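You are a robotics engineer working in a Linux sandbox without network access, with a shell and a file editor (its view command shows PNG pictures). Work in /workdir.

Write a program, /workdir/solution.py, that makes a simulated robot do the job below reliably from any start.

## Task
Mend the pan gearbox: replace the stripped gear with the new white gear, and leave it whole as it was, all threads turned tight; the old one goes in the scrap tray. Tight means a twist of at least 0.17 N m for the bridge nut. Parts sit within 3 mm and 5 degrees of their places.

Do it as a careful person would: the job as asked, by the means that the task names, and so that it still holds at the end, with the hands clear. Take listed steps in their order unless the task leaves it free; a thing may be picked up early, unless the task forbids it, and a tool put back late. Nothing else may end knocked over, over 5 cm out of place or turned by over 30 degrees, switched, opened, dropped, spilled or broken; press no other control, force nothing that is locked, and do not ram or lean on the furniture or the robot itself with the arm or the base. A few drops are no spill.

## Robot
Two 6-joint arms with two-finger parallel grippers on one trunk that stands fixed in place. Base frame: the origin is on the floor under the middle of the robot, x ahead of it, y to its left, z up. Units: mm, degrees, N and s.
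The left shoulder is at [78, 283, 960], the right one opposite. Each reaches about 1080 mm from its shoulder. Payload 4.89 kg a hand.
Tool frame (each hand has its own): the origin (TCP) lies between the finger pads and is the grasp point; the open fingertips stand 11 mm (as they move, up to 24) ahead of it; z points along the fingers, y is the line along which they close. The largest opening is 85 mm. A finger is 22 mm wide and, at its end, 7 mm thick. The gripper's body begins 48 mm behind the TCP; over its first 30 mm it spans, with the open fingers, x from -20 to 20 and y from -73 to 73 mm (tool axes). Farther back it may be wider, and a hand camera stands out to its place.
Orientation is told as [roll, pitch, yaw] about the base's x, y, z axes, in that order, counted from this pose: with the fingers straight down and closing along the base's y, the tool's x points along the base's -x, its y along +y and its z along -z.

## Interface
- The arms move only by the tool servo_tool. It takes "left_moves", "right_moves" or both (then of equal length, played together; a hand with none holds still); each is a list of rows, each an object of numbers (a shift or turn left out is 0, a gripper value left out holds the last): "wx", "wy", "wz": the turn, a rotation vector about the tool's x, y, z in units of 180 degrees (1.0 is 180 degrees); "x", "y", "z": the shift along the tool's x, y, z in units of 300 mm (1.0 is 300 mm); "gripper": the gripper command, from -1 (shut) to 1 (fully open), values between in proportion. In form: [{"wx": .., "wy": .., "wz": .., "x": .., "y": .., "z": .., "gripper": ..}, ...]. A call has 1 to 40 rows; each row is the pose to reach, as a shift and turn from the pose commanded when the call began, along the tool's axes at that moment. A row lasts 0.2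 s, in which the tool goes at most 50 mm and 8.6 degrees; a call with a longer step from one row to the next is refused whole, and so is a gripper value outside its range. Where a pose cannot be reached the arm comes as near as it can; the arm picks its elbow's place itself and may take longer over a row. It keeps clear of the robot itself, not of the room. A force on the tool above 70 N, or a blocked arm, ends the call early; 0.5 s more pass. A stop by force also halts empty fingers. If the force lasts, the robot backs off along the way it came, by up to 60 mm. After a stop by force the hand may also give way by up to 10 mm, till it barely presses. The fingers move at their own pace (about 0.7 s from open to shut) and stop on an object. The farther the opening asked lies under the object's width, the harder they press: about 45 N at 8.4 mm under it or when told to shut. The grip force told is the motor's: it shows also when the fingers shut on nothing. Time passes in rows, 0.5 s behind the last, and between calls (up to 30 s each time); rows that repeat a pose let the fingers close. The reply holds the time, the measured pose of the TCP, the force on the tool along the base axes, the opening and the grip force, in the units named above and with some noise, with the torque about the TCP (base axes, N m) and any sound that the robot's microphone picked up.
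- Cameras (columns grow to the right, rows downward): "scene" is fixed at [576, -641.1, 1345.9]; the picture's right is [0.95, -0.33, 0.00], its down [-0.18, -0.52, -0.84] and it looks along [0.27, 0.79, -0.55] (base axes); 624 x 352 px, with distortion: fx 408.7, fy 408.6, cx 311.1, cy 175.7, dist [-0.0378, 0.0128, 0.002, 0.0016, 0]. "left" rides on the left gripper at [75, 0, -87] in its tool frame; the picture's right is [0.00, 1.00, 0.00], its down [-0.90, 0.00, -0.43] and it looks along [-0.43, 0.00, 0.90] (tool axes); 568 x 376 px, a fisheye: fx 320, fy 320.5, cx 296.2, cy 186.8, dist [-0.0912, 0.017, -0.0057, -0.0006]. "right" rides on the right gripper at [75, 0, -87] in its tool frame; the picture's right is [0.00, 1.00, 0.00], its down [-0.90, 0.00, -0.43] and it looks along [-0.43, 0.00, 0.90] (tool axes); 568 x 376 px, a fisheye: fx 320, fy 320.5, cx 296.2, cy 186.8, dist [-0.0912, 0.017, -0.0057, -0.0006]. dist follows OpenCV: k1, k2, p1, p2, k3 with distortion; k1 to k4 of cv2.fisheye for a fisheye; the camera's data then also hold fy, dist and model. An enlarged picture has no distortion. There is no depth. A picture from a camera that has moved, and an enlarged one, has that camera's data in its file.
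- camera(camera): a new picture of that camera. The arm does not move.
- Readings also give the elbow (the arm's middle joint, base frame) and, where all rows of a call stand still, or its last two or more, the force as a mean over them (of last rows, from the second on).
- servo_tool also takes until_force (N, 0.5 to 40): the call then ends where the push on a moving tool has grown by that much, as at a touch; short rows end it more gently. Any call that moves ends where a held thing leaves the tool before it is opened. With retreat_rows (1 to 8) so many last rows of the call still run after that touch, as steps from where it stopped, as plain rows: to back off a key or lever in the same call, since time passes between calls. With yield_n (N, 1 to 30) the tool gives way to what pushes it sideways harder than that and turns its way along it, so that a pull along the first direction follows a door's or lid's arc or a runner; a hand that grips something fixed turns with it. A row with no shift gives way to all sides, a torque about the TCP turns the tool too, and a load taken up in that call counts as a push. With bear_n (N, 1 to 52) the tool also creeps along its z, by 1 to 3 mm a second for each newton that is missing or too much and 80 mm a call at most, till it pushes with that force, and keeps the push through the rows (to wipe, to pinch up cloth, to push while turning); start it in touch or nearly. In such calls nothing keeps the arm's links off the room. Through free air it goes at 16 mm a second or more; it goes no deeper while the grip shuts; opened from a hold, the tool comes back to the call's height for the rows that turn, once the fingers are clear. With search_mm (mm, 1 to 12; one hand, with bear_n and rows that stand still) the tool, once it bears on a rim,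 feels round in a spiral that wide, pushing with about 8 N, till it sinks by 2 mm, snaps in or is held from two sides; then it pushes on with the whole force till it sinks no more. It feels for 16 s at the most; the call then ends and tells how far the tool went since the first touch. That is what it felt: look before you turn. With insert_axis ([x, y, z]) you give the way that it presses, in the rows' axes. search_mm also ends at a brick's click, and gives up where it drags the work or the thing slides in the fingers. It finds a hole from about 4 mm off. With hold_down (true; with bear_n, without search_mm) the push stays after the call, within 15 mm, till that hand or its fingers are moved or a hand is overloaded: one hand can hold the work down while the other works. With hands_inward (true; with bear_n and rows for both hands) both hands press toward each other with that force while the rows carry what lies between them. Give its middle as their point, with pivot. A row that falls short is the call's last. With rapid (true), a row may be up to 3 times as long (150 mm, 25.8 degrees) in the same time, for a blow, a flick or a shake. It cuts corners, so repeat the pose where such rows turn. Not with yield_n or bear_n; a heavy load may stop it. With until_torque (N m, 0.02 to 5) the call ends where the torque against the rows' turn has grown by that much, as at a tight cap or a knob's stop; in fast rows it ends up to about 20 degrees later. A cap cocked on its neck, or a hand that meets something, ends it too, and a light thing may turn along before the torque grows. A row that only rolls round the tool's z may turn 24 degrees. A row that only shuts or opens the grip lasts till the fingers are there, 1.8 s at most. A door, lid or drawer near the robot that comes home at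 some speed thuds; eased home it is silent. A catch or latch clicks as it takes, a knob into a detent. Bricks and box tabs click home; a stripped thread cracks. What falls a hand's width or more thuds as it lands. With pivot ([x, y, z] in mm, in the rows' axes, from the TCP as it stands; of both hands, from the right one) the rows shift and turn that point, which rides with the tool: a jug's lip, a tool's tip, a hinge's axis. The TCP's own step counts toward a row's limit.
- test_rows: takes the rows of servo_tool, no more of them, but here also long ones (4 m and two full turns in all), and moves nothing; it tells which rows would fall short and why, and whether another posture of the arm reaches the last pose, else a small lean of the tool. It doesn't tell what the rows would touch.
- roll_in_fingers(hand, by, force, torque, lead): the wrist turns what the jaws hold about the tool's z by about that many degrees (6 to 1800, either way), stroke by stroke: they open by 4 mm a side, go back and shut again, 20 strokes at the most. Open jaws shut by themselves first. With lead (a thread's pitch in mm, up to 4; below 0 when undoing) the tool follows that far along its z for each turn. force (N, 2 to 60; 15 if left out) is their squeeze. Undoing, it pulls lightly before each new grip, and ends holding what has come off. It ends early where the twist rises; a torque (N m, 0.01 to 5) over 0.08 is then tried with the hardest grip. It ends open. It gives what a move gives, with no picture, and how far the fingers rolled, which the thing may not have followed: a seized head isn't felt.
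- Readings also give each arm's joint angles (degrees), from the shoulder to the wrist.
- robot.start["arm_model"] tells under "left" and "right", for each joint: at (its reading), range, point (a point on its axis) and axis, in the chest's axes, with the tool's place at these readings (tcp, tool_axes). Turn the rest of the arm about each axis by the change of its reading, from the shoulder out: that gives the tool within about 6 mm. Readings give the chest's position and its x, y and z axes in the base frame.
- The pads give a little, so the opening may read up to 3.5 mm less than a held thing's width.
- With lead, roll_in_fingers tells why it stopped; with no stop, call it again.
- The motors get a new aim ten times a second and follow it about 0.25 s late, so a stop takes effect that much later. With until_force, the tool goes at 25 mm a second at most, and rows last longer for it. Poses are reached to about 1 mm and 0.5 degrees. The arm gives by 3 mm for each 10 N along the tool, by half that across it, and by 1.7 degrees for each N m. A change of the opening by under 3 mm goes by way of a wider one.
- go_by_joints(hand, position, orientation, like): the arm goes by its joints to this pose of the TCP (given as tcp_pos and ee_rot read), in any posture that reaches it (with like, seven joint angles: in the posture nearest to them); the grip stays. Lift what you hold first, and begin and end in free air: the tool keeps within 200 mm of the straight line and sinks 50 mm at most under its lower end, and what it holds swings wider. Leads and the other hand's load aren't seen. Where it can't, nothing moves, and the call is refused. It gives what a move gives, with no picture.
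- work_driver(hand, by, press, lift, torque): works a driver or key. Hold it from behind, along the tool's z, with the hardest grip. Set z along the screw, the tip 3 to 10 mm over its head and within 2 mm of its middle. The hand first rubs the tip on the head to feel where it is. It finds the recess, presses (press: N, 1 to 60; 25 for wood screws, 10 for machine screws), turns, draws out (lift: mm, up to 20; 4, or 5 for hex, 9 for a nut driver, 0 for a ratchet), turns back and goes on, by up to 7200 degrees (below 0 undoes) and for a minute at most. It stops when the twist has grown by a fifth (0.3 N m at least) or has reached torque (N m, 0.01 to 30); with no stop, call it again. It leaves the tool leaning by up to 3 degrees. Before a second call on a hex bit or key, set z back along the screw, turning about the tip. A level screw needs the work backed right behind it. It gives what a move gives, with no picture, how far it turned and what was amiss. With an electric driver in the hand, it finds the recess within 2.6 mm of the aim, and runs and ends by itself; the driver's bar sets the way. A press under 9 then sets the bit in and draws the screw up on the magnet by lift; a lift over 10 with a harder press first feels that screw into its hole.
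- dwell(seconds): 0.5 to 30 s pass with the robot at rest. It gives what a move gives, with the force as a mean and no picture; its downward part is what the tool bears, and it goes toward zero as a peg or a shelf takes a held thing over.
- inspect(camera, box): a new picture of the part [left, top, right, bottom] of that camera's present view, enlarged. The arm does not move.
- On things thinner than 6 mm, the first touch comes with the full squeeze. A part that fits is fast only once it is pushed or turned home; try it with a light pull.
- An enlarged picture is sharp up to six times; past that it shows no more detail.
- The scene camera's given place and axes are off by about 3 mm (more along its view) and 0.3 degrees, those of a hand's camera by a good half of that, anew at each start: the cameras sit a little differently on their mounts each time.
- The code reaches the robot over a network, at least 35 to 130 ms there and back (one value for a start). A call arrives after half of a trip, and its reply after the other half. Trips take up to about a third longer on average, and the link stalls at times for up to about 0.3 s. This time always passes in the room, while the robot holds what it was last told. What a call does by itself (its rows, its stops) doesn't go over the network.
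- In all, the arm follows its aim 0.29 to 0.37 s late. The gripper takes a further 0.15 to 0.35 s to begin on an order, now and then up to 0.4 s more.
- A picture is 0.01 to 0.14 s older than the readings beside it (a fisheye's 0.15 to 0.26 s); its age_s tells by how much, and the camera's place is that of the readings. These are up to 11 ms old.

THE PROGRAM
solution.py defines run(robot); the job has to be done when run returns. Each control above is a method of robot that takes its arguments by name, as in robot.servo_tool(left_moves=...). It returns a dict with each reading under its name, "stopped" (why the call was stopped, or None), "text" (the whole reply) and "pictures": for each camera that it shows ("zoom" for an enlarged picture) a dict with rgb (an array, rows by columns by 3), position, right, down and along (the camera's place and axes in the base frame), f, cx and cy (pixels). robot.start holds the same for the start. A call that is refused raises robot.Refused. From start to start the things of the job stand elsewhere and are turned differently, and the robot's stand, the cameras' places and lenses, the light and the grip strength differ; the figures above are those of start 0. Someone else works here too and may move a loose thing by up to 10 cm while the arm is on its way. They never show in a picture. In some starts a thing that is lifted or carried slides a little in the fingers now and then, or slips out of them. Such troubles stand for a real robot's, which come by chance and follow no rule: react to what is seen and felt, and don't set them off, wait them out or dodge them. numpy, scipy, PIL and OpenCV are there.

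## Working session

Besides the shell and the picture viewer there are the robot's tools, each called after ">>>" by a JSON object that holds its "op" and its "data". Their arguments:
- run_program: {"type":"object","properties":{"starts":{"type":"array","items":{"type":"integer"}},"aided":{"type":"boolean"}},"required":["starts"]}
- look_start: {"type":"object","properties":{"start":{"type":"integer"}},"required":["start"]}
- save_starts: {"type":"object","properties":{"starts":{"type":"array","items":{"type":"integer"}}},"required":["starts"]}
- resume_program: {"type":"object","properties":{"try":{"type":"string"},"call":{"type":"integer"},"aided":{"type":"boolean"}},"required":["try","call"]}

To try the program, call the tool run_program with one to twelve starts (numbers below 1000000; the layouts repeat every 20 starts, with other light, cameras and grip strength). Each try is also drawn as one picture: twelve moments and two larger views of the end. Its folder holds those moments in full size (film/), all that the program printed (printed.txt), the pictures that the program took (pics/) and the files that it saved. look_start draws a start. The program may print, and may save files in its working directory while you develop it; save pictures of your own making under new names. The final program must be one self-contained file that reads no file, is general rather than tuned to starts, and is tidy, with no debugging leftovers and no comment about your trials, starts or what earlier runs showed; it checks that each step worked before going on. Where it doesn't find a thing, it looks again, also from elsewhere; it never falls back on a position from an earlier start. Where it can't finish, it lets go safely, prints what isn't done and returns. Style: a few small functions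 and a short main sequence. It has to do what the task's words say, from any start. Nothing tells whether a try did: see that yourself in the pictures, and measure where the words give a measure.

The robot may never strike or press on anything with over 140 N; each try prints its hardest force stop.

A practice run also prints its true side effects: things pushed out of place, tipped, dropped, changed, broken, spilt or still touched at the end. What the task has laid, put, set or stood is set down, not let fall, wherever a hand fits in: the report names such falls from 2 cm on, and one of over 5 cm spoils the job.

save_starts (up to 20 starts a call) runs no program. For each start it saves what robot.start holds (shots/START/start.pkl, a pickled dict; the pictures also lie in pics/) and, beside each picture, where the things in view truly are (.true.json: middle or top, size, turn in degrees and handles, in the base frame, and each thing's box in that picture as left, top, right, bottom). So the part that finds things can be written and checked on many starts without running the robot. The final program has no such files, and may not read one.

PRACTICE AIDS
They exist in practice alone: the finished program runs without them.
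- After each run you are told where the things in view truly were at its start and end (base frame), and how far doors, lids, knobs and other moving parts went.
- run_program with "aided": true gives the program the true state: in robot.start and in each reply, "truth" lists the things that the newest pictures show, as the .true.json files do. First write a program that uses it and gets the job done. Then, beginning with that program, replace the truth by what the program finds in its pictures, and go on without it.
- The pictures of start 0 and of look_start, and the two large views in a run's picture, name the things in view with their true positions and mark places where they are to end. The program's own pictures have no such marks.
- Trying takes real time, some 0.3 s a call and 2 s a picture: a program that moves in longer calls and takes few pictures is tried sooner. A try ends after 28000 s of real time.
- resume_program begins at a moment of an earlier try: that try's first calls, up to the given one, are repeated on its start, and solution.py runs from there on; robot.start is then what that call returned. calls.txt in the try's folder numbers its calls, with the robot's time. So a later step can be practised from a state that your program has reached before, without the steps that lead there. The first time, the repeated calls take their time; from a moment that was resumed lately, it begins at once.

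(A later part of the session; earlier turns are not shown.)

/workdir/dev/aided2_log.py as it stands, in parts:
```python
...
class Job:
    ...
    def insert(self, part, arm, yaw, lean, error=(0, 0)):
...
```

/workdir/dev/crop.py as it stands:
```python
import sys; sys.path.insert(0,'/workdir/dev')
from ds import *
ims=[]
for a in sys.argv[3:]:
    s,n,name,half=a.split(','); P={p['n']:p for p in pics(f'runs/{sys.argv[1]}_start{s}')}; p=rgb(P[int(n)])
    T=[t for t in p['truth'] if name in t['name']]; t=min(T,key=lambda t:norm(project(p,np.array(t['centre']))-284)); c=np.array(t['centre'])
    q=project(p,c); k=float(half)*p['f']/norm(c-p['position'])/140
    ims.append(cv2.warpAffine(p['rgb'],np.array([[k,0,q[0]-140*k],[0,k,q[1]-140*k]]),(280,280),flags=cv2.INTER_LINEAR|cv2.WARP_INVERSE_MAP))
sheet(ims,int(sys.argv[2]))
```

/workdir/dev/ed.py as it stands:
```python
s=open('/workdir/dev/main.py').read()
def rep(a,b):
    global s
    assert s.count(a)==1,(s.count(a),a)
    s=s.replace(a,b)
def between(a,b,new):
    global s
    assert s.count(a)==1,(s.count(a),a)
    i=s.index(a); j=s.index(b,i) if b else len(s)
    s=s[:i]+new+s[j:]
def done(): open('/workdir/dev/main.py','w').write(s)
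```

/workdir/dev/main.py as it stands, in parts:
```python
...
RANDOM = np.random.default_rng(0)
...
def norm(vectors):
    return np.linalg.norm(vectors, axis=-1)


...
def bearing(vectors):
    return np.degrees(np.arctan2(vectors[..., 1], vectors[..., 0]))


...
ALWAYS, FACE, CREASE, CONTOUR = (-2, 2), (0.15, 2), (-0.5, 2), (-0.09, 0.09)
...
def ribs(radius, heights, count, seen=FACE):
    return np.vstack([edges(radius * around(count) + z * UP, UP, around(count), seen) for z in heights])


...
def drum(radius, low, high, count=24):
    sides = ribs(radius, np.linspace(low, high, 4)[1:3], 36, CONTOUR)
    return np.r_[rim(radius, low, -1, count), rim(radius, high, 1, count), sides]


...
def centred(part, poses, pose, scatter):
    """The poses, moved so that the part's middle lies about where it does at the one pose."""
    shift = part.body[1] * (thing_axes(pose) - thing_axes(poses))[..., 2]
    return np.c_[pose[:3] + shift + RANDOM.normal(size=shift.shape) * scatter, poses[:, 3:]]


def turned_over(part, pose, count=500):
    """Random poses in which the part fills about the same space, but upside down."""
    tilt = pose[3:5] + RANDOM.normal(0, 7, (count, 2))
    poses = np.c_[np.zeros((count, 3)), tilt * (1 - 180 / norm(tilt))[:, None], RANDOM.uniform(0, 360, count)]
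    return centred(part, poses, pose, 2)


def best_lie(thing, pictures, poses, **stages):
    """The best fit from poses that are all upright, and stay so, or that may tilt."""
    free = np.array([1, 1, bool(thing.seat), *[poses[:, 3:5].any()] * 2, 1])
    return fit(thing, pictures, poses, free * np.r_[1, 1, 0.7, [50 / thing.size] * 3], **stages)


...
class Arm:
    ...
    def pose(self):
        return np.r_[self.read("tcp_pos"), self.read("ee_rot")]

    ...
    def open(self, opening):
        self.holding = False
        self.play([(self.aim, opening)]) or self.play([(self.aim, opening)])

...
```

```bash
cd /workdir && python dev/crop.py 022 4 69,267,collar,20 69,269,collar,20 72,463,collar,20 72,465,collar,20 68,246,collar,40 68,248,collar,40 68,251,collar,30 68,275,collar,30 2>&1 | tail -3; dev/lg 022_start68 249 266 150 | grep -v " lie"
```

```text
 249 482.8 r travel<pick_up r7 [833.7 -9.9 908.3 0.5 -29.9 -38.7] F [-0.5 0.6 0. ] Tz 0.0 o 27.0 0.0 
 250 484.3 r pick_up<carry r4 [833.2 -9.4 871.3 0.4 -29.9 -38.6] F [-0.2 -0.4 -1.1] Tz 0.0 o 27.0 0.1 
 refit 251 confirm<pick_up spacer collar score 0.99 [843.3 -22.8 810.1 -84. -33.1 31.8] moved [ 0.7 -0.1] err [ 0.6 -0. 0. ] yaw -4.2 truetilt 90
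 252 485.8 r reach_down<pick_up r2 [833.3 -9.5 862.8 0.4 -29.9 -38.6] F [-0.6 -0.6 0.2] Tz 0.04 o 27.0 0.0 
 253 486.9 r settle<reach_down r2 [833.4 -9.7 862.9 -0.4 -30. -38.1] F [-1.3 2.2 -0.6] Tz 0.11 o 27.0 0.1 
 254 488.0 r feel<reach_down r10 [833.1 -9.8 862. -0.4 -30. -38.2] F [ 0.2 0.9 -0.8] Tz -0.01 o 27.0 0.0 stopped in row 3 (right hand): the force on t
 255 488.9 r reach_down<pick_up r1 [833.4 -9.8 863.9 -0.4 -30. -38.2] F [-0.3 0.1 0.2] Tz 0.0 o 27.0 0.0 
 256 490.3 r shut<pick_up r1 [833.8 -10.1 864.1 -0.4 -30. -38.2] F [0.2 0.7 0.6] Tz 0.0 o 0.1 25.2 
!! MISHAP carry Mishap('it is not in the fingers')
 257 491.2 r rise<use r1 [832.9 -10.1 907.4 -0.3 -30. -38.2] F [ 0.2 -0.4 -0.1] Tz -0.01 o 0.1 25.0 
 258 493.9 r travel<view r10 [860. -92.5 955. 0.1 -10.1 -0.1] F [0. 0.5 0.9] Tz 0.0 o 85.5 0.1 
 260 496.0 r travel<view r7 [861.2 46.6 953.9 -0.1 -9.7 -0.1] F [0. 0.3 0.2] Tz -0.01 o 85.5 0.0 
 examine 261 spacer collar score 0.64 [842.8 -22.7 809.9 -84.3 -31.3 135. ] err [ 0.2 0.1 -0.1] yaw -6.0 truetilt 90 3.5s
= route spacer collar [842.8 -22.7 809.9 -84.3 -31.3 135. ] -> [790. 70. 749. 0. 0. 39.7] right [ 0. -30. -39.7] [ 0. 45. -135.]
 262 502.1 r travel<pick_up r8 [833.4 -10.1 907.9 -0.3 -29.9 -39.4] F [-0.3 -0.2 0.3] Tz 0.02 o 27.1 0.1 
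 263 503.5 r pick_up<carry r4 [833.8 -10.7 870.1 -0.4 -29.8 -39.3] F [ 0.8 -0.5 0. ] Tz -0.01 o 27.1 0.0 
 refit 264 confirm<pick_up spacer collar score 1.00 [843.4 -23.1 809.9 -84.3 -31.3 130.4] moved [ 0.6 -0.4] err [ 0.8 -0.3 -0.1] yaw 4.4 truetilt 90
 265 505.1 r reach_down<pick_up r2 [834.8 -10. 866.1 0.1 -30.1 -39.4] F [-1. 1.9 6.1] Tz 0.0 o 27.6 0.7 
!! MISHAP carry Mishap('something is in the way')
 266 506.1 r rise<use r1 [834.2 -10.6 903.9 -0.3 -29.8 -39.3] F [ 0.3 -0.2 0.2] Tz 0.02 o 27.3 0.2 
```

View /tmp/m.png

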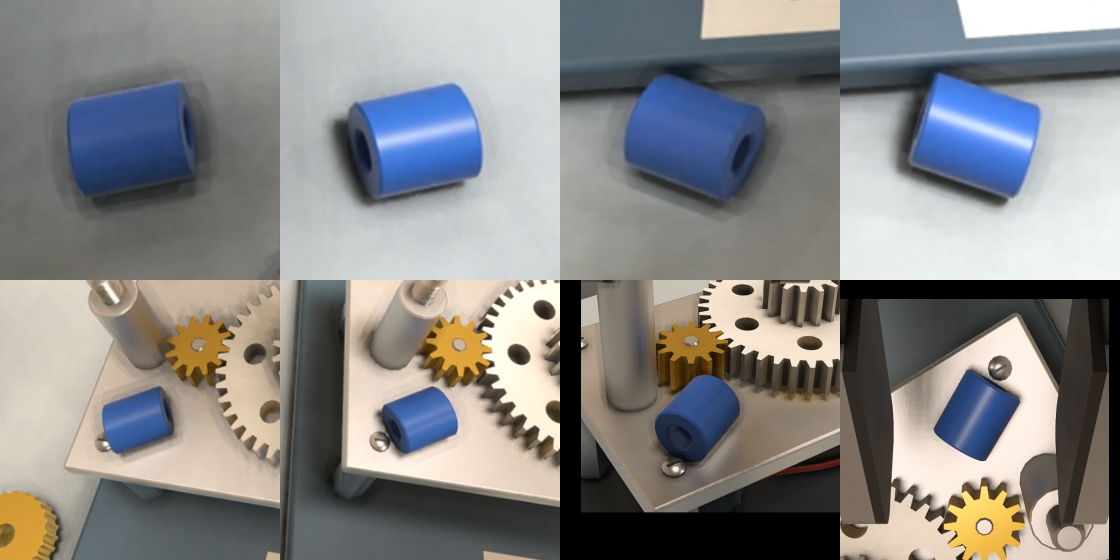

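```bash
cd /workdir && f(){ dev/lg 022_start$1 $2 $3 185 | grep -E "^ examine|route|refit.*confirm|MISHAP|DROP|reach"; }; echo 61; f 61 329 430; echo 84; f 84 282 440 | head -40; echo; f 84 556 595; f 84 640 660
```

```text
61
!! MISHAP carry Mishap('it is not in the fingers')
 examine 335 output gear score 0.81 [ 810.4 -12.6 766.5 -116.7 -69.9 323.7] err [ 2.3 2. -4.9] yaw -6.3 truetilt 136 12.5s
= route output gear [ 810.4 -12.6 766.5 -116.7 -69.9 323.7] -> [784. -14. 749. 0. 0. 517.8] right [ 0. -30. -59.1] [ 0. 60. 135.]
 refit 339 confirm<pick_up output gear score 0.03 [ 810.9 -19.2 766.5 -116.7 -69.9 296.9] moved [ 0.5 -6.6] err [ 2.7 -4.6 -4.9] yaw 26.9 truetilt 136
!! MISHAP carry Mishap('it is not where it was')
 examine 344 output gear score 1.16 [ 807.9 -14. 771.4 -115.8 -72. 266.4] err [-0.4 0.5 -0. ] yaw -3.6 truetilt 136 11.0s
= route output gear [ 807.9 -14. 771.4 -115.8 -72. 266.4] -> [784. -14. 749. 0. 0. 459.5] right [ 0. -30. -58.1] [ 0. 60. 135.]
 refit 347 confirm<pick_up output gear score 0.03 [ 807.9 -14. 771.4 -115.8 -72. 264.7] moved [ 0. -0.1] err [-0.4 0.4 -0. ] yaw -5.3 truetilt 136
!! MISHAP carry Mishap('it is not where it was')
 examine 352 output gear score 1.15 [ 807.5 -13.9 771.5 -111.4 -78.1 332.7] err [-1.2 0.3 0.2] yaw 2.7 truetilt 136 11.9s
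= route output gear [ 807.5 -13.9 771.5 -111.4 -78.1 332.7] -> [784. -14. 749. 0. 0. 522.7] right [ 0. -30. -55.] [ 0. 60. 135.]
 refit 355 confirm<pick_up output gear score 0.03 [ 808.2 -12.8 771.5 -111.4 -78.1 336.8] moved [0.6 1.1] err [-0.6 1.4 0.2] yaw 6.8 truetilt 136
!! MISHAP carry Mishap('it is not where it was')
 examine 360 output gear score 1.24 [ 807.5 -14. 772. -114.1 -74.3 148. ] err [-0.9 0.3 0.6] yaw -2.0 truetilt 136 12.2s
= route output gear [ 807.5 -14. 772. -114.1 -74.3 148. ] -> [784. -14. 749. 0. 0. 339.9] right [ 0. -30. -56.9] [ 0. 60. 135.]
 refit 363 confirm<pick_up output gear score 0.03 [ 808. -13.5 772. -114.1 -74.3 153.9] moved [0.5 0.5] err [-0.4 0.8 0.6] yaw 3.9 truetilt 136
!! MISHAP carry Mishap('it is not where it was')
 examine 368 output gear score 0.98 [804.9 -9. 765.5 37.5 23.1 158.1] err [ 7.1 -11.6 14.8] yaw 8.1 truetilt 136 12.2s
= route output gear [804.9 -9. 765.5 37.5 23.1 158.1] -> [784. -14. 749. 0. 0. 171.5] right [ 0. -15. 121.7] [ 0. 30. 135.]
 refit 371 confirm<pick_up output gear score 1.03 [805.3 -8.8 765.5 37.5 23.1 157.6] moved [0.4 0.3] err [ 7.5 -11.3 14.8] yaw 7.6 truetilt 136
 372 761.4 r reach_down<pick_up r2 [808.7 -15.7 818. -0.1 -15.3 121.8] F [0.3 0.5 0. ] Tz 0.0 o 64.4 0.1 
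 373 762.6 r settle<reach_down r2 [808. -14.9 818.7 0.3 -14.9 121.7] F [0. 0.5 0.8] Tz -0.01 o 64.4 0.0 
 374 765.3 r feel<reach_down r10 [808.5 -14.1 781.6 0.3 -14.9 121.7] F [-0.1 -0.1 -0.3] Tz 0.03 o 64.4 0.0 
 examine 387 output gear score 0.33 [789.9 -14.1 760.6 104.7 105.3 218.2] err [ 10.2 -5.4 -14.6] yaw -12.8 truetilt 180 11.3s
 examine 393 output gear score 0.18 [785. -7.2 750.6 -25.6 111.3 76.6] err [ 12.8 9.8 -18.3] yaw 25.6 truetilt 180 12.5s
 examine 397 output gear score 0.49 [789.3 -11.1 757.9 1.9 -5.4 111.3] err [3. 2.5 9.3] yaw 0.3 truetilt 180 13.3s
 examine 401 output gear score 0.26 [848.5 67.4 828. 13.2 -21.1 60.9] err [58.4 78.2 78.1] yaw 9.9 truetilt 180 9.1s
 examine 405 output gear score 0.60 [787.3 -16.6 768.6 74.8 114.8 2.8] err [10.6 -8. -4.9] yaw 11.8 truetilt 180 11.4s
 examine 411 output gear score 0.52 [791.7 -19.8 761.4 -25.9 -33.9 50.7] err [-1. 0.1 9. ] yaw -0.3 truetilt 180 11.6s
 examine 415 output gear score 0.49 [785.4 -13.2 769.8 -79.3 107.9 230.4] err [ 8.7 7. -3.2] yaw -0.6 truetilt 180 12.0s
 examine 419 output gear score 1.10 [783.9 -14.4 770.1 0. 0. 291.4] err [-1.1 -0.4 21.5] yaw 0.4 truetilt 180 14.3s
= route output gear [783.9 -14.4 770.1 0. 0. 291.4] -> [859.6 126.1 824. 0. 0. -89. ] left [ 0. 0. 66.4] [ 0. 0. -74.]
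 refit 423 confirm<pick_up output gear score 0.97 [784.3 -14.1 770.1 0. 0. 291.5] moved [0.4 0.3] err [-0.7 -0.1 21.5] yaw 0.5 truetilt 180
 424 945.1 l reach_down<pick_up r2 [785.7 -13.9 834.1 0. -0.2 66.3] F [-0.1 0.1 0.5] Tz -0.01 o 22.3 0.1 
 425 946.3 l settle<reach_down r2 [784.8 -13.9 832.8 0. -0.2 66.3] F [-0.3 0.3 0.2] Tz -0.02 o 22.3 0.1 
 426 948.3 l feel<reach_down r6 [784.6 -14.8 809.7 0. -0.2 66.3] F [0.6 0.3 0.3] Tz -0.03 o 22.3 0.1 
 427 949.5 l settle<reach_down r2 [784.6 -13.9 809.8 -0.1 0.3 66.3] F [0.2 0.5 0.4] Tz 0.02 o 22.3 0.0 
!! MISHAP carry Mishap('it is not in the fingers')
84
!! MISHAP carry Mishap('it is not in the fingers')
 examine 288 black gear score 1.18 [1025.2 -272.1 749. 0. 0. -139.1] err [ 0.2 -0.1 0. ] yaw 0.9 truetilt 0 11.8s
= route spacer collar [ 904.6 -146.9 824. 0. 0. -108.3] -> [ 826. -26. 749. 0. 0. -165.] right [ 0. 0. 56.7] [0. 0. 0.]
 refit 291 confirm<pick_up spacer collar score 0.87 [ 904.6 -146.6 824. 0. 0. -109.5] moved [0. 0.3] err [0.6 0.4 0.3] yaw -1.5 truetilt 0
 292 608.0 r reach_down<pick_up r2 [ 904.3 -146. 871. -0.1 0. 56.9] F [-0.3 -0.5 0.3] Tz 0.02 o 26.6 0.0 
 293 610.0 r feel<reach_down r6 [ 904.5 -146.5 848.8 -0.2 0. 56.9] F [-0.3 0.2 0.2] Tz 0.0 o 26.6 0.0 
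 refit 302 confirm<carry spacer collar score 1.07 [ 826.2 -25.9 749. 0. 0. -195.4] moved [0.2 0.1] err [1.2 0.1 0.3] yaw -0.4 truetilt 0
= route stripped gear [ 904.6 -146.8 806. 0. 0. -108.2] -> [1018.3 139.2 753. 0. 0. 0. ] left [ 0. -45. -78.2] [ 0. -45. 0.]
 refit 307 confirm<pick_up stripped gear score 0.48 [ 904.7 -146.9 806. 0. 0. -107.9] moved [ 0.1 -0.1] err [0.7 0.1 0. ] yaw 0.1 truetilt 0
!! MISHAP carry Mishap('it is not where it was')
 examine 313 stripped gear score 0.90 [ 905.1 -146.9 806. 0. 0. -108.9] err [1.1 0.1 0. ] yaw -0.9 truetilt 0 12.4s
= route stripped gear [ 905.1 -146.9 806. 0. 0. -108.9] -> [1018.3 139.2 753. 0. 0. 0. ] left [ 0. 45. 101.1] [ 0. 45. 120.]
 refit 317 confirm<pick_up stripped gear score 0.95 [ 904.5 -146.4 806. 0. 0. -108.4] moved [-0.6 0.5] err [0.5 0.6 0. ] yaw -0.4 truetilt 0
 318 670.7 l reach_down<pick_up r2 [ 901.6 -134.5 856.5 -0.1 44.8 101. ] F [0.1 0.3 0. ] Tz -0.02 o 30.6 0.2 
 319 672.6 l feel<reach_down r6 [ 902. -134.2 843.7 -0.2 44.7 100.8] F [ 0.8 -0.7 0.1] Tz -0.03 o 31.1 0.3 stopped in row 6 (left hand): the force on the tool changed by as much as was 
 320 673.6 l reach_down<pick_up r1 [ 902.6 -133.2 845.7 -0.1 44.8 101. ] F [ 0.4 0. -0.6] Tz 0.01 o 30.9 0.0 
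!! MISHAP carry Mishap('the fingers closed on something else')
 examine 328 stripped gear score 0.93 [ 905.1 -147.2 806. 0. 0. -111.1] err [ 0.1 -0.2 0. ] yaw -1.1 truetilt 0 12.9s
= route stripped gear [ 905.1 -147.2 806. 0. 0. -111.1] -> [1018.3 139.2 753. 0. 0. 0. ] left [ 0. -45. -81.1] [ 0. -45. 0.]
 refit 332 confirm<pick_up stripped gear score 0.43 [ 904.7 -146.3 806. 0. 0. -109.4] moved [-0.4 0.8] err [-0.3 0.7 0. ] yaw 0.6 truetilt 0
!! MISHAP carry Mishap('it is not where it was')
 examine 338 stripped gear score 0.93 [ 905.1 -147.2 806. 0. 0. 69.4] err [ 0.1 -0.2 0. ] yaw -0.6 truetilt 0 11.9s
= route stripped gear [ 905.1 -147.2 806. 0. 0. 69.4] -> [1018.3 139.2 753. 0. 0. 0. ] left [ 0. -45. -80.6] [ 0. -45. 0.]
 refit 342 confirm<pick_up stripped gear score 0.44 [ 905.4 -146.8 806. 0. 0. 71.4] moved [0.3 0.3] err [0.4 0.2 0. ] yaw 1.4 truetilt 0
!! MISHAP carry Mishap('it is not where it was')
 examine 348 stripped gear score 0.90 [ 905. -147.1 806. 0. 0. 69.3] err [-0. -0.1 0. ] yaw -0.7 truetilt 0 12.3s
= route stripped gear [ 905. -147.1 806. 0. 0. 69.3] -> [1018.3 139.2 753. 0. 0. 0. ] left [ 0. -45. -80.7] [ 0. -45. 0.]
 refit 352 confirm<pick_up stripped gear score 0.46 [ 905.6 -147.1 806. 0. 0. 71.5] moved [0.6 0. ] err [ 0.6 -0.1 0. ] yaw 1.5 truetilt 0
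!! MISHAP carry Mishap('it is not where it was')
 examine 358 stripped gear score 0.88 [ 905.1 -147. 806. 0. 0. -111.4] err [ 0.1 -0. 0. ] yaw -1.4 truetilt 0 12.5s
= route stripped gear [ 905.1 -147. 806. 0. 0. -111.4] -> [1018.3 139.2 753. 0. 0. 0. ] left [ 0. -45. -81.4] [ 0. -45. 0.]
 refit 362 confirm<pick_up stripped gear score 0.43 [ 905.1 -146.9 806. 0. 0. -109.4] moved [0.1 0.1] err [0.1 0.1 0. ] yaw 0.6 truetilt 0
!! MISHAP carry Mishap('it is not where it was')
 examine 368 stripped gear score 0.90 [ 904.8 -147.1 806. 0. 0. 69. ] err [-0.2 -0.1 0. ] yaw -1.0 truetilt 0 11.6s
= route stripped gear [ 904.8 -147.1 806. 0. 0. 69. ] -> [1018.3 139.2 753. 0. 0. 0. ] left [ 0. -45. -81.] [ 0. -45. 0.]
 refit 372 confirm<pick_up stripped gear score 0.44 [ 905.1 -146.6 806. 0. 0. 70.9] moved [0.3 0.5] err [0.1 0.4 0. ] yaw 0.9 truetilt 0
!! MISHAP carry Mishap('it is not where it was')
 examine 378 stripped gear score 0.93 [ 905. -147.1 806. 0. 0. -110.2] err [-0. -0.1 0. ] yaw -0.2 truetilt 0 12.6s
= route stripped gear [ 905. -147.1 806. 0. 0. -110.2] -> [1018.3 139.2 753. 0. 0. 0. ] left [ 0. -45. -80.2] [ 0. -45. 0.]
 refit 382 confirm<pick_up stripped gear score 0.44 [ 904.8 -146.8 806. 0. 0. -109.5] moved [-0.2 0.3] err [-0.2 0.2 0. ] yaw 0.5 truetilt 0

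!! MISHAP carry Mishap('it is not in the fingers')
 examine 564 bridge nut score 1.29 [ 928.2 1.3 762.8 127.3 -127. 22.6] err [ 0.2 -0.7 -0.2] yaw -7.4 truetilt 180 11.3s
= route bridge nut [ 928.2 1.3 762.8 127.3 -127. 22.6] -> [856. 94. 749. 0. 0. -67.5] left [ 0. 60. 90.1] [ 0. -45. 0.]
 refit 568 confirm<pick_up bridge nut score 0.21 [ 928.3 4.7 762.8 127.3 -127. -5.2] moved [0.1 3.5] err [ 0.3 2.7 -0.2] yaw -5.2 truetilt 180
!! MISHAP carry Mishap('it is not where it was')
 examine 575 bridge nut score 1.23 [928. 2.2 763.2 180.7 -18.6 98.1] err [0.1 0.4 0.2] yaw -6.9 truetilt 180 10.7s
= route bridge nut [928. 2.2 763.2 180.7 -18.6 98.1] -> [856. 94. 749. 0. 0. -1.] left [ 0. 60. 99.1] [ 0. -45. 0.]
 refit 580 confirm<pick_up bridge nut score 0.22 [927.5 4.5 763.2 180.7 -18.6 95. ] moved [-0.6 2.3] err [-0.5 2.7 0.2] yaw 5.0 truetilt 180
!! MISHAP carry Mishap('it is not where it was')
 examine 587 bridge nut score 1.22 [ 927.7 2.3 763.8 -127.8 125.8 142.1] err [-0.3 0.4 0.8] yaw 7.1 truetilt 180 11.0s
= route bridge nut [ 927.7 2.3 763.8 -127.8 125.8 142.1] -> [856. 94. 749. 0. 0. 51.6] left [ 0. 60. 90.5] [ 0. -45. 0.]
 refit 592 confirm<pick_up bridge nut score 0.21 [ 927.7 5.4 763.8 -127.8 125.8 138.4] moved [0. 3.1] err [-0.2 3.5 0.8] yaw 3.4 truetilt 180
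!! MISHAP carry Mishap('it is not where it was')
 examine 645 bridge nut score 1.23 [928.1 2.1 762.9 181.5 4.5 -38.3] err [ 0.1 0.3 -0.1] yaw 6.7 truetilt 180 9.6s
= route bridge nut [928.1 2.1 762.9 181.5 4.5 -38.3] -> [ 856. 94. 749. 0. 0. -174.7] right [ 0. 60. 136.4] [ 0. -45. 0.]
 647 1507.1 r travel<pick_up r24 [907. 3.7 901.2 -0.5 58.4 132.5] F [ 0. -0.6 0.6] Tz 0.01 o 39.3 0.1 right hand out of reach, approached as far as the arm can: row 24 (row 24: the arm 
!! MISHAP carry Mishap('it is out of reach')
 examine 653 bridge nut score 1.33 [ 927.7 1.3 763.5 -10.7 -180.9 -74.9] err [-0.1 -0.7 0.5] yaw 0.1 truetilt 180 10.6s
= route bridge nut [ 927.7 1.3 763.5 -10.7 -180.9 -74.9] -> [ 856. 94. 749. 0. 0. -176.5] left [ 0. 60. 101.6] [ 0. -45. 0.]
 refit 657 confirm<pick_up bridge nut score 0.22 [ 927.5 3. 763.5 -10.7 -180.9 -67.8] moved [-0.2 1.6] err [-0.4 0.9 0.5] yaw 7.2 truetilt 180
!! MISHAP carry Mishap('it is not where it was')
```

```bash
cd /workdir && f(){ dev/lg 022_start$1 $2 $3 185 | grep -E "^ examine|route|refit.*confirm|MISHAP|DROP"; }; f 77 140 347 | cut -c1-150; dev/lg 022_start77 343 348 330
```

```text
!! DROP
!! MISHAP carry Mishap('it is not in the fingers')
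 examine 148 bridge score 0.30 [858.7 -13.7 759.2 -27.7 56.5 30.3] err [ 95.7 63.3 -60.7] yaw 177.3 truetilt 49 2.8s
 examine 152 bridge score 0.46 [861.1 -10.9 767.3 -36.3 55.3 35.1] err [ 98. 66.4 -52.7] yaw -177.9 truetilt 49 2.9s
 examine 156 bridge score 0.35 [765.1 -88.8 847. -22. -97.7 152.4] err [ -2.3 -12.2 25.6] yaw -60.6 truetilt 49 2.4s
 examine 162 bridge score 0.72 [ 768.6 -75.5 814.2 23.5 -24.8 -145.3] err [ 2.6 -0.5 -4.7] yaw 1.7 truetilt 49 2.0s
= route bridge [ 768.6 -75.5 814.2 23.5 -24.8 -145.3] -> [ 784. -164. 749. 0. 0. -163.2] right [ 0. -15. 32.9] [ 0. 15. 15.]
 refit 165 confirm<pick_up bridge score 0.42 [ 767.9 -76. 814.2 23.5 -24.8 -145.4] moved [-0.8 -0.5] err [ 1.9 -1. -4.7] yaw 1.6 truetilt 49
!! MISHAP carry Mishap('it is not where it was')
 examine 172 bridge score 0.50 [785.6 -65.3 832.4 -7.8 -42.8 23.7] err [18.9 11. 13.2] yaw 170.7 truetilt 49 2.7s
 examine 176 bridge score 0.52 [758.2 -77.2 829.7 26.3 -14.3 215.8] err [-7.4 -2.3 10.9] yaw 2.8 truetilt 49 3.6s
 examine 180 bridge score 0.21 [ 895.8 -238.6 810. 95.5 15.4 299. ] err [ 131.2 -165. -11.3] yaw 86.0 truetilt 49 3.5s
 examine 186 bridge score 0.45 [ 620.5 -191.7 738.6 18.6 -34.8 89.2] err [-145.9 -116.5 -80.5] yaw -123.8 truetilt 49 2.3s
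 examine 190 bridge score 0.44 [810.9 -37.7 873. -8.4 54.2 167.5] err [48. 38.6 53.5] yaw -45.5 truetilt 49 3.4s
 examine 194 bridge score 0.43 [ 689. -122.9 836. 68.7 45.9 322.7] err [-74.7 -49. 15.4] yaw 109.7 truetilt 49 2.7s
 examine 200 bridge score 0.46 [ 776.6 -64.4 801.7 49.4 -18.7 -136. ] err [ 10.9 9.7 -17.8] yaw 11.0 truetilt 49 2.9s
 examine 204 bridge score 0.28 [824.1 -9.1 764.1 -78.9 40.2 41. ] err [ 60.3 69.1 -56.8] yaw -172.0 truetilt 49 3.0s
 examine 208 bridge score 0.60 [839.8 -37.5 824.4 79.5 -13.1 107.1] err [74.4 36. 3.8] yaw -105.9 truetilt 49 3.0s
 examine 214 bridge score 0.73 [765. -77.8 823.1 -30.4 -51.6 196. ] err [-1.8 -0.7 3.4] yaw -17.0 truetilt 49 3.5s
= route bridge [765. -77.8 823.1 -30.4 -51.6 196. ] -> [ 784. -164. 749. 0. 0. 356.9] right [ 0. 15. -146.] [ 0. -15. 15.]
 refit 217 confirm<pick_up bridge score 0.38 [767.5 -77.9 823.1 -30.4 -51.6 197. ] moved [ 2.5 -0.2] err [ 0.7 -0.8 3.4] yaw -16.0 truetilt 49
!! MISHAP carry Mishap('it is not where it was')
 examine 222 bridge score 1.21 [765.3 -77.6 822. -21.2 -47.8 199.1] err [-1.5 -0.8 2.5] yaw -13.9 truetilt 49 3.5s
= route bridge [765.3 -77.6 822. -21.2 -47.8 199.1] -> [ 784. -164. 749. 0. 0. 361.2] right [ 0. 15. -147.2] [ 0. -15. 15.]
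 refit 225 confirm<pick_up bridge score 0.84 [766.9 -77.2 822. -21.2 -47.8 199.2] moved [1.6 0.4] err [ 0.1 -0.4 2.5] yaw -13.8 truetilt 49
 examine 241 bridge score 0.46 [ 788.5 -166.4 755.4 -87.9 -24.6 372.8] err [-0.2 -2. -8.6] yaw -2.2 truetilt 90 2.8s
 examine 247 bridge score 0.30 [797.8 -2.5 839. 0. 0. 87.1] err [ 9.8 159.5 77.5] yaw 72.1 truetilt 90 4.0s
 examine 251 bridge score 0.34 [ 929.3 -305.3 803. 76.5 55.3 323.9] err [ 142.7 -145.4 38.8] yaw -51.1 truetilt 90 3.4s
 examine 255 bridge score 0.19 [900.7 -34.1 814.8 4.5 -47. 169.7] err [110.8 127.8 52.5] yaw 154.7 truetilt 90 3.2s
 examine 261 bridge score 0.46 [ 616.4 -217. 753.8 24.2 -22.3 -88.3] err [-172.5 -56. -8.1] yaw -103.3 truetilt 90 3.6s
 examine 265 bridge score 0.47 [ 612. -178.3 766.6 19. -12.8 92.8] err [-176.6 -17.1 4.9] yaw 77.8 truetilt 90 3.2s
 examine 269 bridge score 0.32 [745.7 -58.2 928.6 0. 0. 176.6] err [-42.3 103.8 167.1] yaw 161.6 truetilt 90 4.0s
 examine 275 bridge score 0.32 [800.5 -2. 834.1 0. 0. 87. ] err [ 12.5 160. 72.6] yaw 72.0 truetilt 90 4.9s
 examine 279 bridge score 0.30 [ 921.9 -244.6 821.1 59.6 67.8 339.2] err [135.8 -84.2 57.1] yaw -35.8 truetilt 90 3.4s
 examine 283 bridge score 0.29 [ 904.2 -126.9 850.6 68.5 -64.6 76.1] err [114.5 33.3 86.4] yaw 61.1 truetilt 90 3.4s
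 examine 289 bridge score 0.52 [ 619.8 -404.1 741.4 -87.5 -20. 87.2] err [-168.8 -239.7 -22.5] yaw 72.2 truetilt 90 3.6s
 examine 293 bridge score 0.35 [ 718.3 -389.6 825.7 -43.8 72.5 6. ] err [ -67.6 -226.3 61.9] yaw -9.0 truetilt 90 4.0s
 examine 297 bridge score 0.33 [ 738.9 -385.2 838.7 -42.8 75.5 365.9] err [ -47. -222. 74.8] yaw -9.1 truetilt 90 3.5s
 examine 303 bridge score 0.41 [ 748.1 -500.7 735. 0. 0. 360.1] err [ -39.9 -338.7 -26.5] yaw -14.9 truetilt 90 4.6s
 examine 307 bridge score 0.32 [ 850.1 -389.7 824.9 0. 0. 358.3] err [ 62.1 -227.7 63.4] yaw -16.7 truetilt 90 4.7s
 examine 311 bridge score 0.43 [ 835. -410.5 813. -85. -0.3 145.7] err [ 47. -246. 49.2] yaw 130.7 truetilt 90 3.1s
 examine 317 bridge score 0.49 [622.5 101.9 732.6 81.5 -19.4 93.5] err [-166.1 261.5 -31.1] yaw 78.5 truetilt 90 3.6s
 examine 322 bridge score 0.27 [793.7 144.3 811.3 18.1 74.4 179.9] err [ 8.1 305.7 47.9] yaw 164.9 truetilt 90 3.1s
 examine 326 bridge score 0.40 [825.8 222.1 815.9 -75. -16.5 90.3] err [ 37.3 386.5 52.4] yaw 75.3 truetilt 90 3.2s
 examine 332 bridge score 0.45 [742.4 -2.2 770.5 10.4 -5.1 269. ] err [-45.8 159.3 9. ] yaw -106.0 truetilt 90 4.3s
 examine 336 bridge score 0.20 [1016.5 211.8 822.4 27.3 -41.9 182.5] err [226.9 372.7 60. ] yaw 167.5 truetilt 90 3.5s
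 examine 341 bridge score 0.21 [1026.6 -90. 851.4 -21.5 42.9 -181.6] err [240.2 72.9 89.1] yaw 163.4 truetilt 90 3.3s
!! MISHAP carry Mishap('it is out of reach')
!! MISHAP recover Mishap('it is out of reach')
 344 734.7 r travel<view r5 [ 593. 167.7 1043. -0.2 -10.1 0.1] F [0.6 0.6 0.1] Tz 0.0 o 85.0 0.1 
 346 736.2 r travel<view r7 [ 558.5 251.5 1042.4 -0.2 -10.1 0.1] F [-0.7 0. 0. ] Tz 0.02 o 85.0 0.0 right hand out of reach, approached as far as the arm can: row 3 (row 3: the arm would meet the other arm; short by 23.0 mm and 0.0 degrees) 
!! MISHAP carry Mishap('it is out of reach')
 347 737.1 r travel<view r5 [ 558.5 251.6 1042.6 -0.2 -10.1 0.1] F [ 0.3 0.1 -0.3] Tz 0.01 o 85.0 0.1 right hand out of reach, approached as far as the arm can: row 1 (row 1: the arm would meet the other arm; short by 38.0 mm and 0.0 degrees) 
!! MISHAP recover Mishap('it is out of reach')
 348 738.1 r travel<view r5 [ 558.5 251.6 1042.7 -0.2 -10.1 0.1] F [ 0.8 -0.9 0.8] Tz 0.04 o 85.0 0.0 right hand out of reach, approached as far as the arm can: row 1 (row 1: the arm would meet the other arm; short by 37.0 mm and 0.0 degrees) 
!! MISHAP recover Mishap('it is out of reach')
```

```bash
cd /workdir && grep -h "out of reach" runs/022_start84/log.txt runs/013_start37/log.txt | sed -E 's/(left|right) joints allow[^]]*\]//; s/ +/ /g' | cut -c1-330 | head; cat > /tmp/a.py <<'E'
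import re,glob,numpy as np,collections
R=collections.defaultdict(list)
for f in glob.glob('runs/0[12][23]_*/log.txt'):
    for l in open(f):
        m=re.match(r'  refit (\d+) confirm<(\w+) (.*) score (\S+) \[(.*?)\] moved \[(.*?)\] err \[(.*?)\].*truetilt (\d+)',l)
        if m:
            v=lambda i:np.array(m[i].split(),float)
            e=np.linalg.norm(v(7)); R[m[3],'there' if e<5 else 'gone'].append((float(m[4]),round(float(np.linalg.norm(v(6))),1),int(m[8]),m[2][0]))
for k in sorted(R):
    v=sorted(R[k]); print(k,len(v),v[:7] if k[1]=='there' else v[-7:])
E
python /tmp/a.py; grep -h "confirm<pick_up stripped" runs/012_start104/log.txt runs/013_start24/log.txt runs/010_start4/log.txt| cut -c1-150;  grep -h "route stripped" runs/012_start104/log.txt runs/013_start24/log.txt | cut -c1-190; cat dev/t_lie.py dev/cases.py dev/ds.py
```

```text
 647 1507.1 r travel<pick_up r24 [907. 3.7 901.2 -0.5 58.4 132.5] F [ 0. -0.6 0.6] Tz 0.01 o 39.3 0.1 right hand out of reach, approached as far as the arm can: row 24 (row 24: the arm would meet the robot's body; short by 13.0 mm and 3.0 degrees) 
!! MISHAP carry Mishap('it is out of reach')
 466 844.7 r travel<pick_up r26 [709.3 -6.1 907.3 0.5 57.3 138.9] F [-0.5 -0.9 -0.8] Tz 0.0 o 39.0 0.1 right hand out of reach, approached as far as the arm can: row 26 (row 26: the arm would meet the robot's body; short by 2.0 mm and 6.0 degrees) 
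!! MISHAP carry Mishap('it is out of reach')
 471 863.7 r travel<pick_up r26 [706.8 -10. 901.5 0.1 57. 137.1] F [-0.7 0.6 -0.5] Tz 0.0 o 38.5 0.2 right hand out of reach, approached as far as the arm can: row 26 (row 26: the arm would meet the robot's body; short by 3.0 mm and 7.0 degrees) 
!! MISHAP carry Mishap('it is out of reach')
 496 921.0 r travel<pick_up r23 [701.7 -26.5 900.6 -0.4 59.1 129. ] F [ 0.1 -0.5 -0.3] Tz -0.02 o 39.2 0.1 right hand out of reach, approached as far as the arm can: row 23 (row 23: the arm would meet the robot's body; short by 6.0 mm and 2.0 degrees) 
!! MISHAP carry Mishap('it is out of reach')
 502 942.3 l travel<pick_up r25 [ 697.8 -31.3 903.9 0. 57.5 -136.2] F [0.5 0.4 0.1] Tz 0.04 o 38.9 0.1 left hand out of reach, approached as far as the arm can: row 25 (row 25: the arm would meet the robot's body; short by 16.0 mm and 6.0 degrees) 
!! MISHAP carry Mishap('it is out of reach')
('black gear', 'there') 86 [(0.91, 0.6, 0, 'c'), (0.92, 0.4, 0, 'c'), (0.92, 0.5, 0, 'c'), (0.94, 0.8, 0, 'c'), (0.97, 0.3, 0, 'c'), (0.98, 0.7, 0, 'c'), (0.99, 0.3, 0, 'p')]
('bridge', 'gone') 3 [(0.11, 7.0, 0, 'p'), (0.3, 4.2, 180, 'p'), (0.42, 0.9, 49, 'p')]
('bridge', 'there') 103 [(0.38, 2.5, 49, 'p'), (0.68, 0.9, 11, 'p'), (0.71, 1.4, 0, 'p'), (0.84, 1.6, 49, 'p'), (0.91, 0.3, 0, 'p'), (0.95, 0.4, 0, 'c'), (0.98, 0.3, 0, 'p')]
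('bridge nut', 'gone') 3 [(0.02, 9.9, 0, 'p'), (0.27, 12.0, 90, 'c'), (0.29, 1.7, 90, 'c')]
('bridge nut', 'there') 164 [(0.1, 4.0, 180, 'p'), (0.16, 2.1, 180, 'p'), (0.2, 3.4, 180, 'p'), (0.21, 3.1, 180, 'p'), (0.21, 3.5, 180, 'p'), (0.22, 1.6, 180, 'p'), (0.22, 2.4, 180, 'p')]
('output gear', 'gone') 3 [(0.03, 6.6, 136, 'p'), (0.97, 0.5, 180, 'p'), (1.03, 0.5, 136, 'p')]
('output gear', 'there') 93 [(0.03, 0.1, 136, 'p'), (0.03, 0.7, 136, 'p'), (0.03, 1.3, 136, 'p'), (0.7, 1.4, 135, 'p'), (0.84, 0.7, 0, 'c'), (0.88, 0.9, 0, 'c'), (0.97, 0.3, 48, 'p')]
('spacer collar', 'gone') 1 [(0.01, 10.8, 0, 'p')]
('spacer collar', 'there') 93 [(0.42, 1.2, 90, 'p'), (0.42, 1.3, 90, 'p'), (0.52, 0.8, 90, 'p'), (0.57, 0.2, 0, 'c'), (0.61, 0.2, 0, 'c'), (0.65, 1.0, 90, 'p'), (0.68, 1.3, 90, 'p')]
('stripped gear', 'there') 57 [(0.43, 0.1, 0, 'p'), (0.43, 0.2, 0, 'p'), (0.43, 0.9, 0, 'p'), (0.44, 0.4, 0, 'p'), (0.44, 0.4, 0, 'p'), (0.44, 0.6, 0, 'p'), (0.46, 0.6, 0, 'p')]
('turntable hub', 'there') 76 [(0.9, 0.3, 0, 'c'), (0.93, 2.7, 0, 'p'), (0.94, 0.4, 0, 'c'), (0.96, 0.8, 0, 'c'), (0.96, 3.9, 0, 'p'), (0.97, 0.3, 0, 'c'), (0.97, 4.3, 0, 'p')]
('white gear', 'gone') 2 [(0.07, 16.1, 0, 'p'), (0.14, 9.5, 0, 'p')]
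('white gear', 'there') 62 [(0.87, 0.8, 0, 'c'), (0.89, 0.8, 0, 'p'), (0.94, 0.2, 0, 'c'), (0.95, 0.5, 0, 'c'), (0.96, 0.1, 0, 'c'), (0.99, 0.6, 0, 'c'), (1.0, 0.2, 0, 'p')]
  refit 239 confirm<pick_up stripped gear score 0.86 [ 904.5 -145.1  806.     0.     0.  -107.4] moved [0.5 0.4] no truth
  refit 231 confirm<pick_up stripped gear score 0.94 [ 905.2 -145.   806.     0.     0.  -108.3] moved [-0.   0.2] err [0.2 1.  0. ] yaw -0.3 truetilt
  refit 226 confirm<pick_up stripped gear score 0.84 [ 903.8 -145.   806.     0.     0.  -107.4] moved [0.1 0.7] err [-0.2  1.   0. ] yaw 0.6 truetilt
= route stripped gear [ 904.  -145.5  806.     0.     0.  -108.2] -> [1017.9  138.9  753.     0.     0.     0. ] left [  0.  -30.  -63.2] [  0. -30.   0.]
= route stripped gear [ 905.2 -145.3  806.     0.     0.  -108.4] -> [1018.1  139.1  753.     0.     0.     0. ] left [  0.  -30.  -48.4] [  0. -30.   0.]
import sys,time; sys.path.insert(0,'/workdir/dev')
from ds import *
C=pickle.load(open('/tmp/cases.pkl','rb')); T=things(); got=[]
_b=M.best_lie
def bl(*a,**k): r=_b(*a,**k); got.append(r); return r
M.best_lie=bl
C=sorted([c for c in C if re.search(sys.argv[2],c['name']+' '+str(c['true'] and c['true']['tilt']))],key=lambda c:(c['name'],c['true']['tilt'] if c['true'] else -1))
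C*=int(sys.argv[3]) if len(sys.argv)>3 else 1
for c in C[int(sys.argv[1])::2]:
    t=c['true']; g=c['guess'].copy()
    if t: g[:3]=np.array(t['centre'])-[0,0,6]+RANDOM.normal(size=3)*3
    got.clear(); p,s=find_lie(T[c['name']],[rgb(p) for p in c['pics']],g,())
    e=norm(p[:3]+thing_axes(p)[:,2]*HALF.get(c['name'],9)-t['centre']) if t else 0; tl=np.degrees(np.arccos(thing_axes(p)[2,2].clip(-1,1)))
    bad=(s>.45 if not t else s<.65 or e>2.5 or abs(tl-t['tilt'])>6)
    print(c['name'][-8:],t and t['tilt'],c['id'][2:],f"{s:.2f} e{e:.1f} t{tl:.0f} "+'/'.join(f'{g[1]*100:.0f}' for g in got),'BAD'*int(bad),flush=True)
import sys; sys.path.insert(0,'/workdir/dev')
from ds import *
def cases(pattern):
    """examine pairs with a true part of that name near the result; one for each distinct true lie"""
    for d in sorted(glob.glob(f'/workdir/runs/{pattern}')):
        P=pics(d); idx={p['n']:i for i,p in enumerate(P)}; seen=set()
        for l in open(d+'/log.txt'):
            m=re.match(r'  examine (\d+) (.*) score (\S+) \[(.*?)\]',l)
            if not m or m[2] in('gearbox','scrap tray'): continue
            i=idx[int(m[1])]; g=np.array(m[4].split(),float); name=m[2]
            T=[t for p in P[i-1:i+1] for t in p['truth'] if t['name']==NAMES.get(name,name)]
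            t=min(T,key=lambda t:norm(g[:3]-t['centre'])) if T else None
            if t and norm((g[:3]-t['centre'])[:2])>30: t=None
            key=(name,*np.round(np.array(t['centre'] if t else g[:3])/(3 if t else 30)),t and round(t['tilt']/10))
            if key in seen: continue
            seen.add(key)
            yield dict(id=f"{d[-11:].replace('_start','/')}/{m[1]}",name=name,pics=P[i-1:i+1],guess=g,true=t,score=float(m[3]))
if __name__=='__main__':
    import collections
    C=list(cases('01[013]_*')); pickle.dump(C,open('/tmp/cases.pkl','wb'))
    print(collections.Counter((c['name'],c['true'] and int(round(c['true']['tilt']/45)*45)) for c in C))
import sys,glob,pickle,re; sys.path.insert(0,'/workdir/dev')
import numpy as np, cv2
import main as M
from main import *
from vis0 import save
np.set_printoptions(suppress=True,precision=2,linewidth=200)
NAMES={"bridge":"gearbox bridge","gearbox":"gearbox frame"}
HALF={"turntable hub": 8, "bridge nut": 7, "spacer collar": 7.3, "output gear": 14.4, "bridge": 2.5, "gearbox": 51, "scrap tray": 10}
def things(): return {t.name:t for t in (*make_parts(),make_frame(),make_tray())}
def pics(d):
    P=pickle.load(open(d+'/dev.pkl','rb'))['pics']; F=sorted(glob.glob(d+'/pics/*.png'),key=lambda f:int(f.split('/')[-1].split('_')[0]))[3:]
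    assert len(P)==len(F),(d,len(P),len(F))
    for p,f in zip(P,F): p['file']=f
    return P
def rgb(p): return dict(p,rgb=cv2.imread(p['file'])[...,::-1].copy())
def truepose(p,name):
    T=[t for t in p['truth'] if t['name']==NAMES.get(name,name)]
    if not T: return None,None
    t=min(T,key=lambda t:norm(project(p,np.array(t['centre']))-284))
    return np.r_[t['centre'][:2],t['centre'][2]-HALF.get(name,9),0,0,t['yaw']],t['tilt']
def refits(d):
    P={p['n']:p for p in pics(d)}
    for l in open(d+'/log.txt'):
        m=re.match(r'  refit (\d+) (\S+) (.*) score (\S+) \[(.*?)\] moved .*err \[(.*?)\]',l)
        if m: yield dict(p=P[int(m[1])],who=m[2],name=m[3],score=float(m[4]),pose=np.array(m[5].split(),float),err=np.array(m[6].split(),float))
def overlay(p,shape,pose):
    im=p['rgb'].copy(); A=thing_axes(pose); pts=shape[:,:3]@A.T+pose[:3]; s=p['position']-pts
    c=(s*(shape[:,6:9]@A.T)).sum(1)/norm(s); k=(shape[:,9]<c)&(c<shape[:,10]); al=shape[:,3:6]@A.T*.6
    for a,b in zip(project(p,pts-al)[k],project(p,pts+al)[k]): cv2.line(im,tuple(map(int,a)),tuple(map(int,b)),(0,255,0),1)
    return im
def sheet(ims,cols,f='/tmp/m.png',size=None):
    ims=[cv2.resize(i[::-1,::-1],size or ims[0].shape[1::-1],interpolation=cv2.INTER_AREA) for i in ims]
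    while len(ims)%cols: ims.append(ims[0]*0)
    save(f,np.vstack([np.hstack(ims[i:i+cols]) for i in range(0,len(ims),cols)]))
```

```bash
cd /workdir && cat > /tmp/e.py <<'E'
import sys; sys.path.insert(0,'/workdir/dev')
from ed import *
rep('''    sides = ribs(radius, np.linspace(low, high, 4)[1:3], 36, CONTOUR)
''','''    heights = np.linspace(low, high, max(4, int((high - low) * count / radius / 6)))[1:-1]
    sides = ribs(radius, heights, 36, CONTOUR)
''')
between('def turned_over(','\n\n\ndef best_lie','''def turned_over(part, pose, count=500):
    """Random poses in which the part fills about the same space, but upside down."""
    scatter = RANDOM.random((count, 1))
    tilt = pose[3:5] + RANDOM.normal(0, 9, (count, 2)) * scatter
    poses = np.c_[np.zeros((count, 3)), tilt * (1 - 180 / norm(tilt))[:, None], 2 * bearing(tilt) - pose[5]]
    return centred(part, poses, pose, 2.5 * scatter)''')
done()
E
python /tmp/e.py; sed -i "s/cases('01\[013\]_\*'))/cases('01[013]_*'))+list(cases('022_*'))/" dev/cases.py; python dev/cases.py; time dev/two t_lie.py 'collar|output' 2
```

```text
Counter({('turntable hub', 0): 58, ('white gear', 0): 55, ('white gear', None): 46, ('stripped gear', None): 44, ('bridge', None): 34, ('bridge nut', 0): 27, ('bridge', 0): 27, ('bridge nut', 180): 19, ('stripped gear', 0): 19, ('output gear', 0): 18, ('output gear', None): 18, ('spacer collar', 0): 14, ('black gear', 0): 13, ('black gear', None): 11, ('spacer collar', None): 7, ('bridge nut', 90): 6, ('spacer collar', 90): 5, ('turntable hub', 180): 4, ('bridge', 45): 4, ('bridge nut', None): 4, ('bridge', 180): 3, ('output gear', 45): 3, ('output gear', 135): 2, ('black gear', 180): 1, ('turntable hub', None): 1, ('white gear', 45): 1, ('black gear', 45): 1, ('output gear', 180): 1,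 ('spacer collar', 180): 1, ('bridge nut', 45): 1, ('bridge', 90): 1})
Still running in the background as job /tmp/bash_jobs.1000/50448429b7f4 (pid 7467).
```

```bash
cd /tmp/bash_jobs.1000/50448429b7f4; tail -n +2 stdout | awk '{k=$(NF>0)} {print}' | sort | awk '{key=$1" "$2" "$3} /BAD/ || ($3!="0" && $3!="None") {print; next} {n[key]++; s=$5; if(!(key in lo)||s<lo[key])lo[key]=s; if(s>hi[key])hi[key]=s} END{for(k in n)print k,n[k],lo[k],hi[k]}'
```

```text
put gear 11 1/27/187 1.67 e0.9 t10 96/167/54/118/120 
put gear 11 1/27/187 1.67 e1.2 t10 96/167/42/116/120 
put gear 135 3/25/335 1.31 e1.7 t135 12/84/34/76/131 
put gear 135 3/25/335 1.32 e1.6 t135 9/120/34/89/132 
put gear 136 2/61/335 1.19 e1.6 t136 -8/20/11/19/119 
put gear 136 2/61/335 1.24 e1.1 t136 -8/40/9/19/124 
put gear 180 2/61/387 0.13 e24.5 t108 3/6/8/4/13 BAD
put gear 180 2/61/387 0.51 e17.1 t172 3/19/15/6/51 BAD
put gear 25 3/27/182 1.16 e3.3 t24 40/116/41/101/103 BAD
put gear 25 3/27/182 1.19 e2.4 t25 41/119/42/64/105 
put gear 46 2/72/220 1.36 e0.5 t46 15/136/42/97/116 
put gear 46 2/72/220 1.37 e0.7 t46 18/137/125/112/116 
put gear 48 2/76/191 1.03 e1.1 t48 19/103/20/39/85 
put gear 48 2/76/191 1.05 e1.1 t49 18/105/16/69/85 
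put gear None 1/32/226 0.77 e0.0 t0 77/77/30/76/76 BAD
put gear None 1/32/226 0.77 e0.0 t0 77/78/31/76/77 BAD
put gear None 1/46/314 0.56 e0.0 t0 57/61/17/57/54 BAD
put gear None 1/46/314 0.56 e0.0 t0 57/62/26/54/57 BAD
put gear None 2/72/239 0.75 e0.0 t0 75/76/27/69/71 BAD
put gear None 2/72/239 0.78 e0.0 t0 78/61/21/65/71 BAD
put gear None 2/72/245 0.51 e0.0 t139 9/25/22/17/51 BAD
put gear None 2/72/259 0.74 e0.0 t0 34/72/18/36/69 BAD
put gear None 2/72/259 0.74 e0.0 t0 72/55/20/28/70 BAD
put gear None 2/72/263 0.75 e0.0 t0 12/20/11/39/75 BAD
put gear None 2/72/267 0.64 e0.0 t177 63/29/14/27/64 BAD
put gear None 2/72/267 0.64 e0.0 t178 52/26/19/23/64 BAD
put gear None 2/72/282 1.17 e0.0 t179 104/84/39/117/106 BAD
put gear None 2/72/282 1.20 e0.0 t178 106/88/38/120/108 BAD
put gear None 2/72/286 1.26 e0.0 t178 104/87/40/126/120 BAD
put gear None 2/72/286 1.34 e0.0 t180 117/97/29/108/134 BAD
put gear None 2/72/290 1.39 e0.0 t180 33/43/29/36/139 BAD
put gear None 2/76/173 1.14 e0.0 t0 86/40/44/87/116 BAD
put gear None 2/76/173 1.28 e0.0 t179 107/43/31/61/128 BAD
put gear None 2/76/177 0.60 e0.0 t0 31/27/25/44/63 BAD
put gear None 2/76/177 1.15 e0.0 t0 99/82/24/116/119 BAD
r collar 180 2/76/247 1.07 e0.7 t0 108/107/101 BAD
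r collar 180 2/76/247 1.07 e0.7 t0 108/108/99 BAD
r collar 90 1/35/264 0.86 e1.9 t90 35/83/86 
r collar 90 1/35/264 0.87 e1.4 t91 35/83/87 
r collar 90 1/37/299 0.92 e1.5 t92 38/87/92 
r collar 90 1/37/299 0.92 e1.7 t93 38/92/90 
r collar 90 2/68/244 0.78 e0.5 t87 28/64/78 
r collar 90 2/68/244 0.87 e0.3 t91 25/74/87 
r collar 90 2/69/269 0.69 e0.9 t93 22/68/69 
r collar 90 2/69/269 0.69 e1.0 t90 23/69/69 
r collar 90 2/72/465 0.75 e1.1 t86 25/72/75 
r collar 90 2/72/465 0.81 e0.8 t94 25/81/80 
r collar 0 28 0.69 1.16
r collar None 14 0.03 0.24
put gear None 15 0.17 0.34
put gear 0 34 1.31 1.66
```

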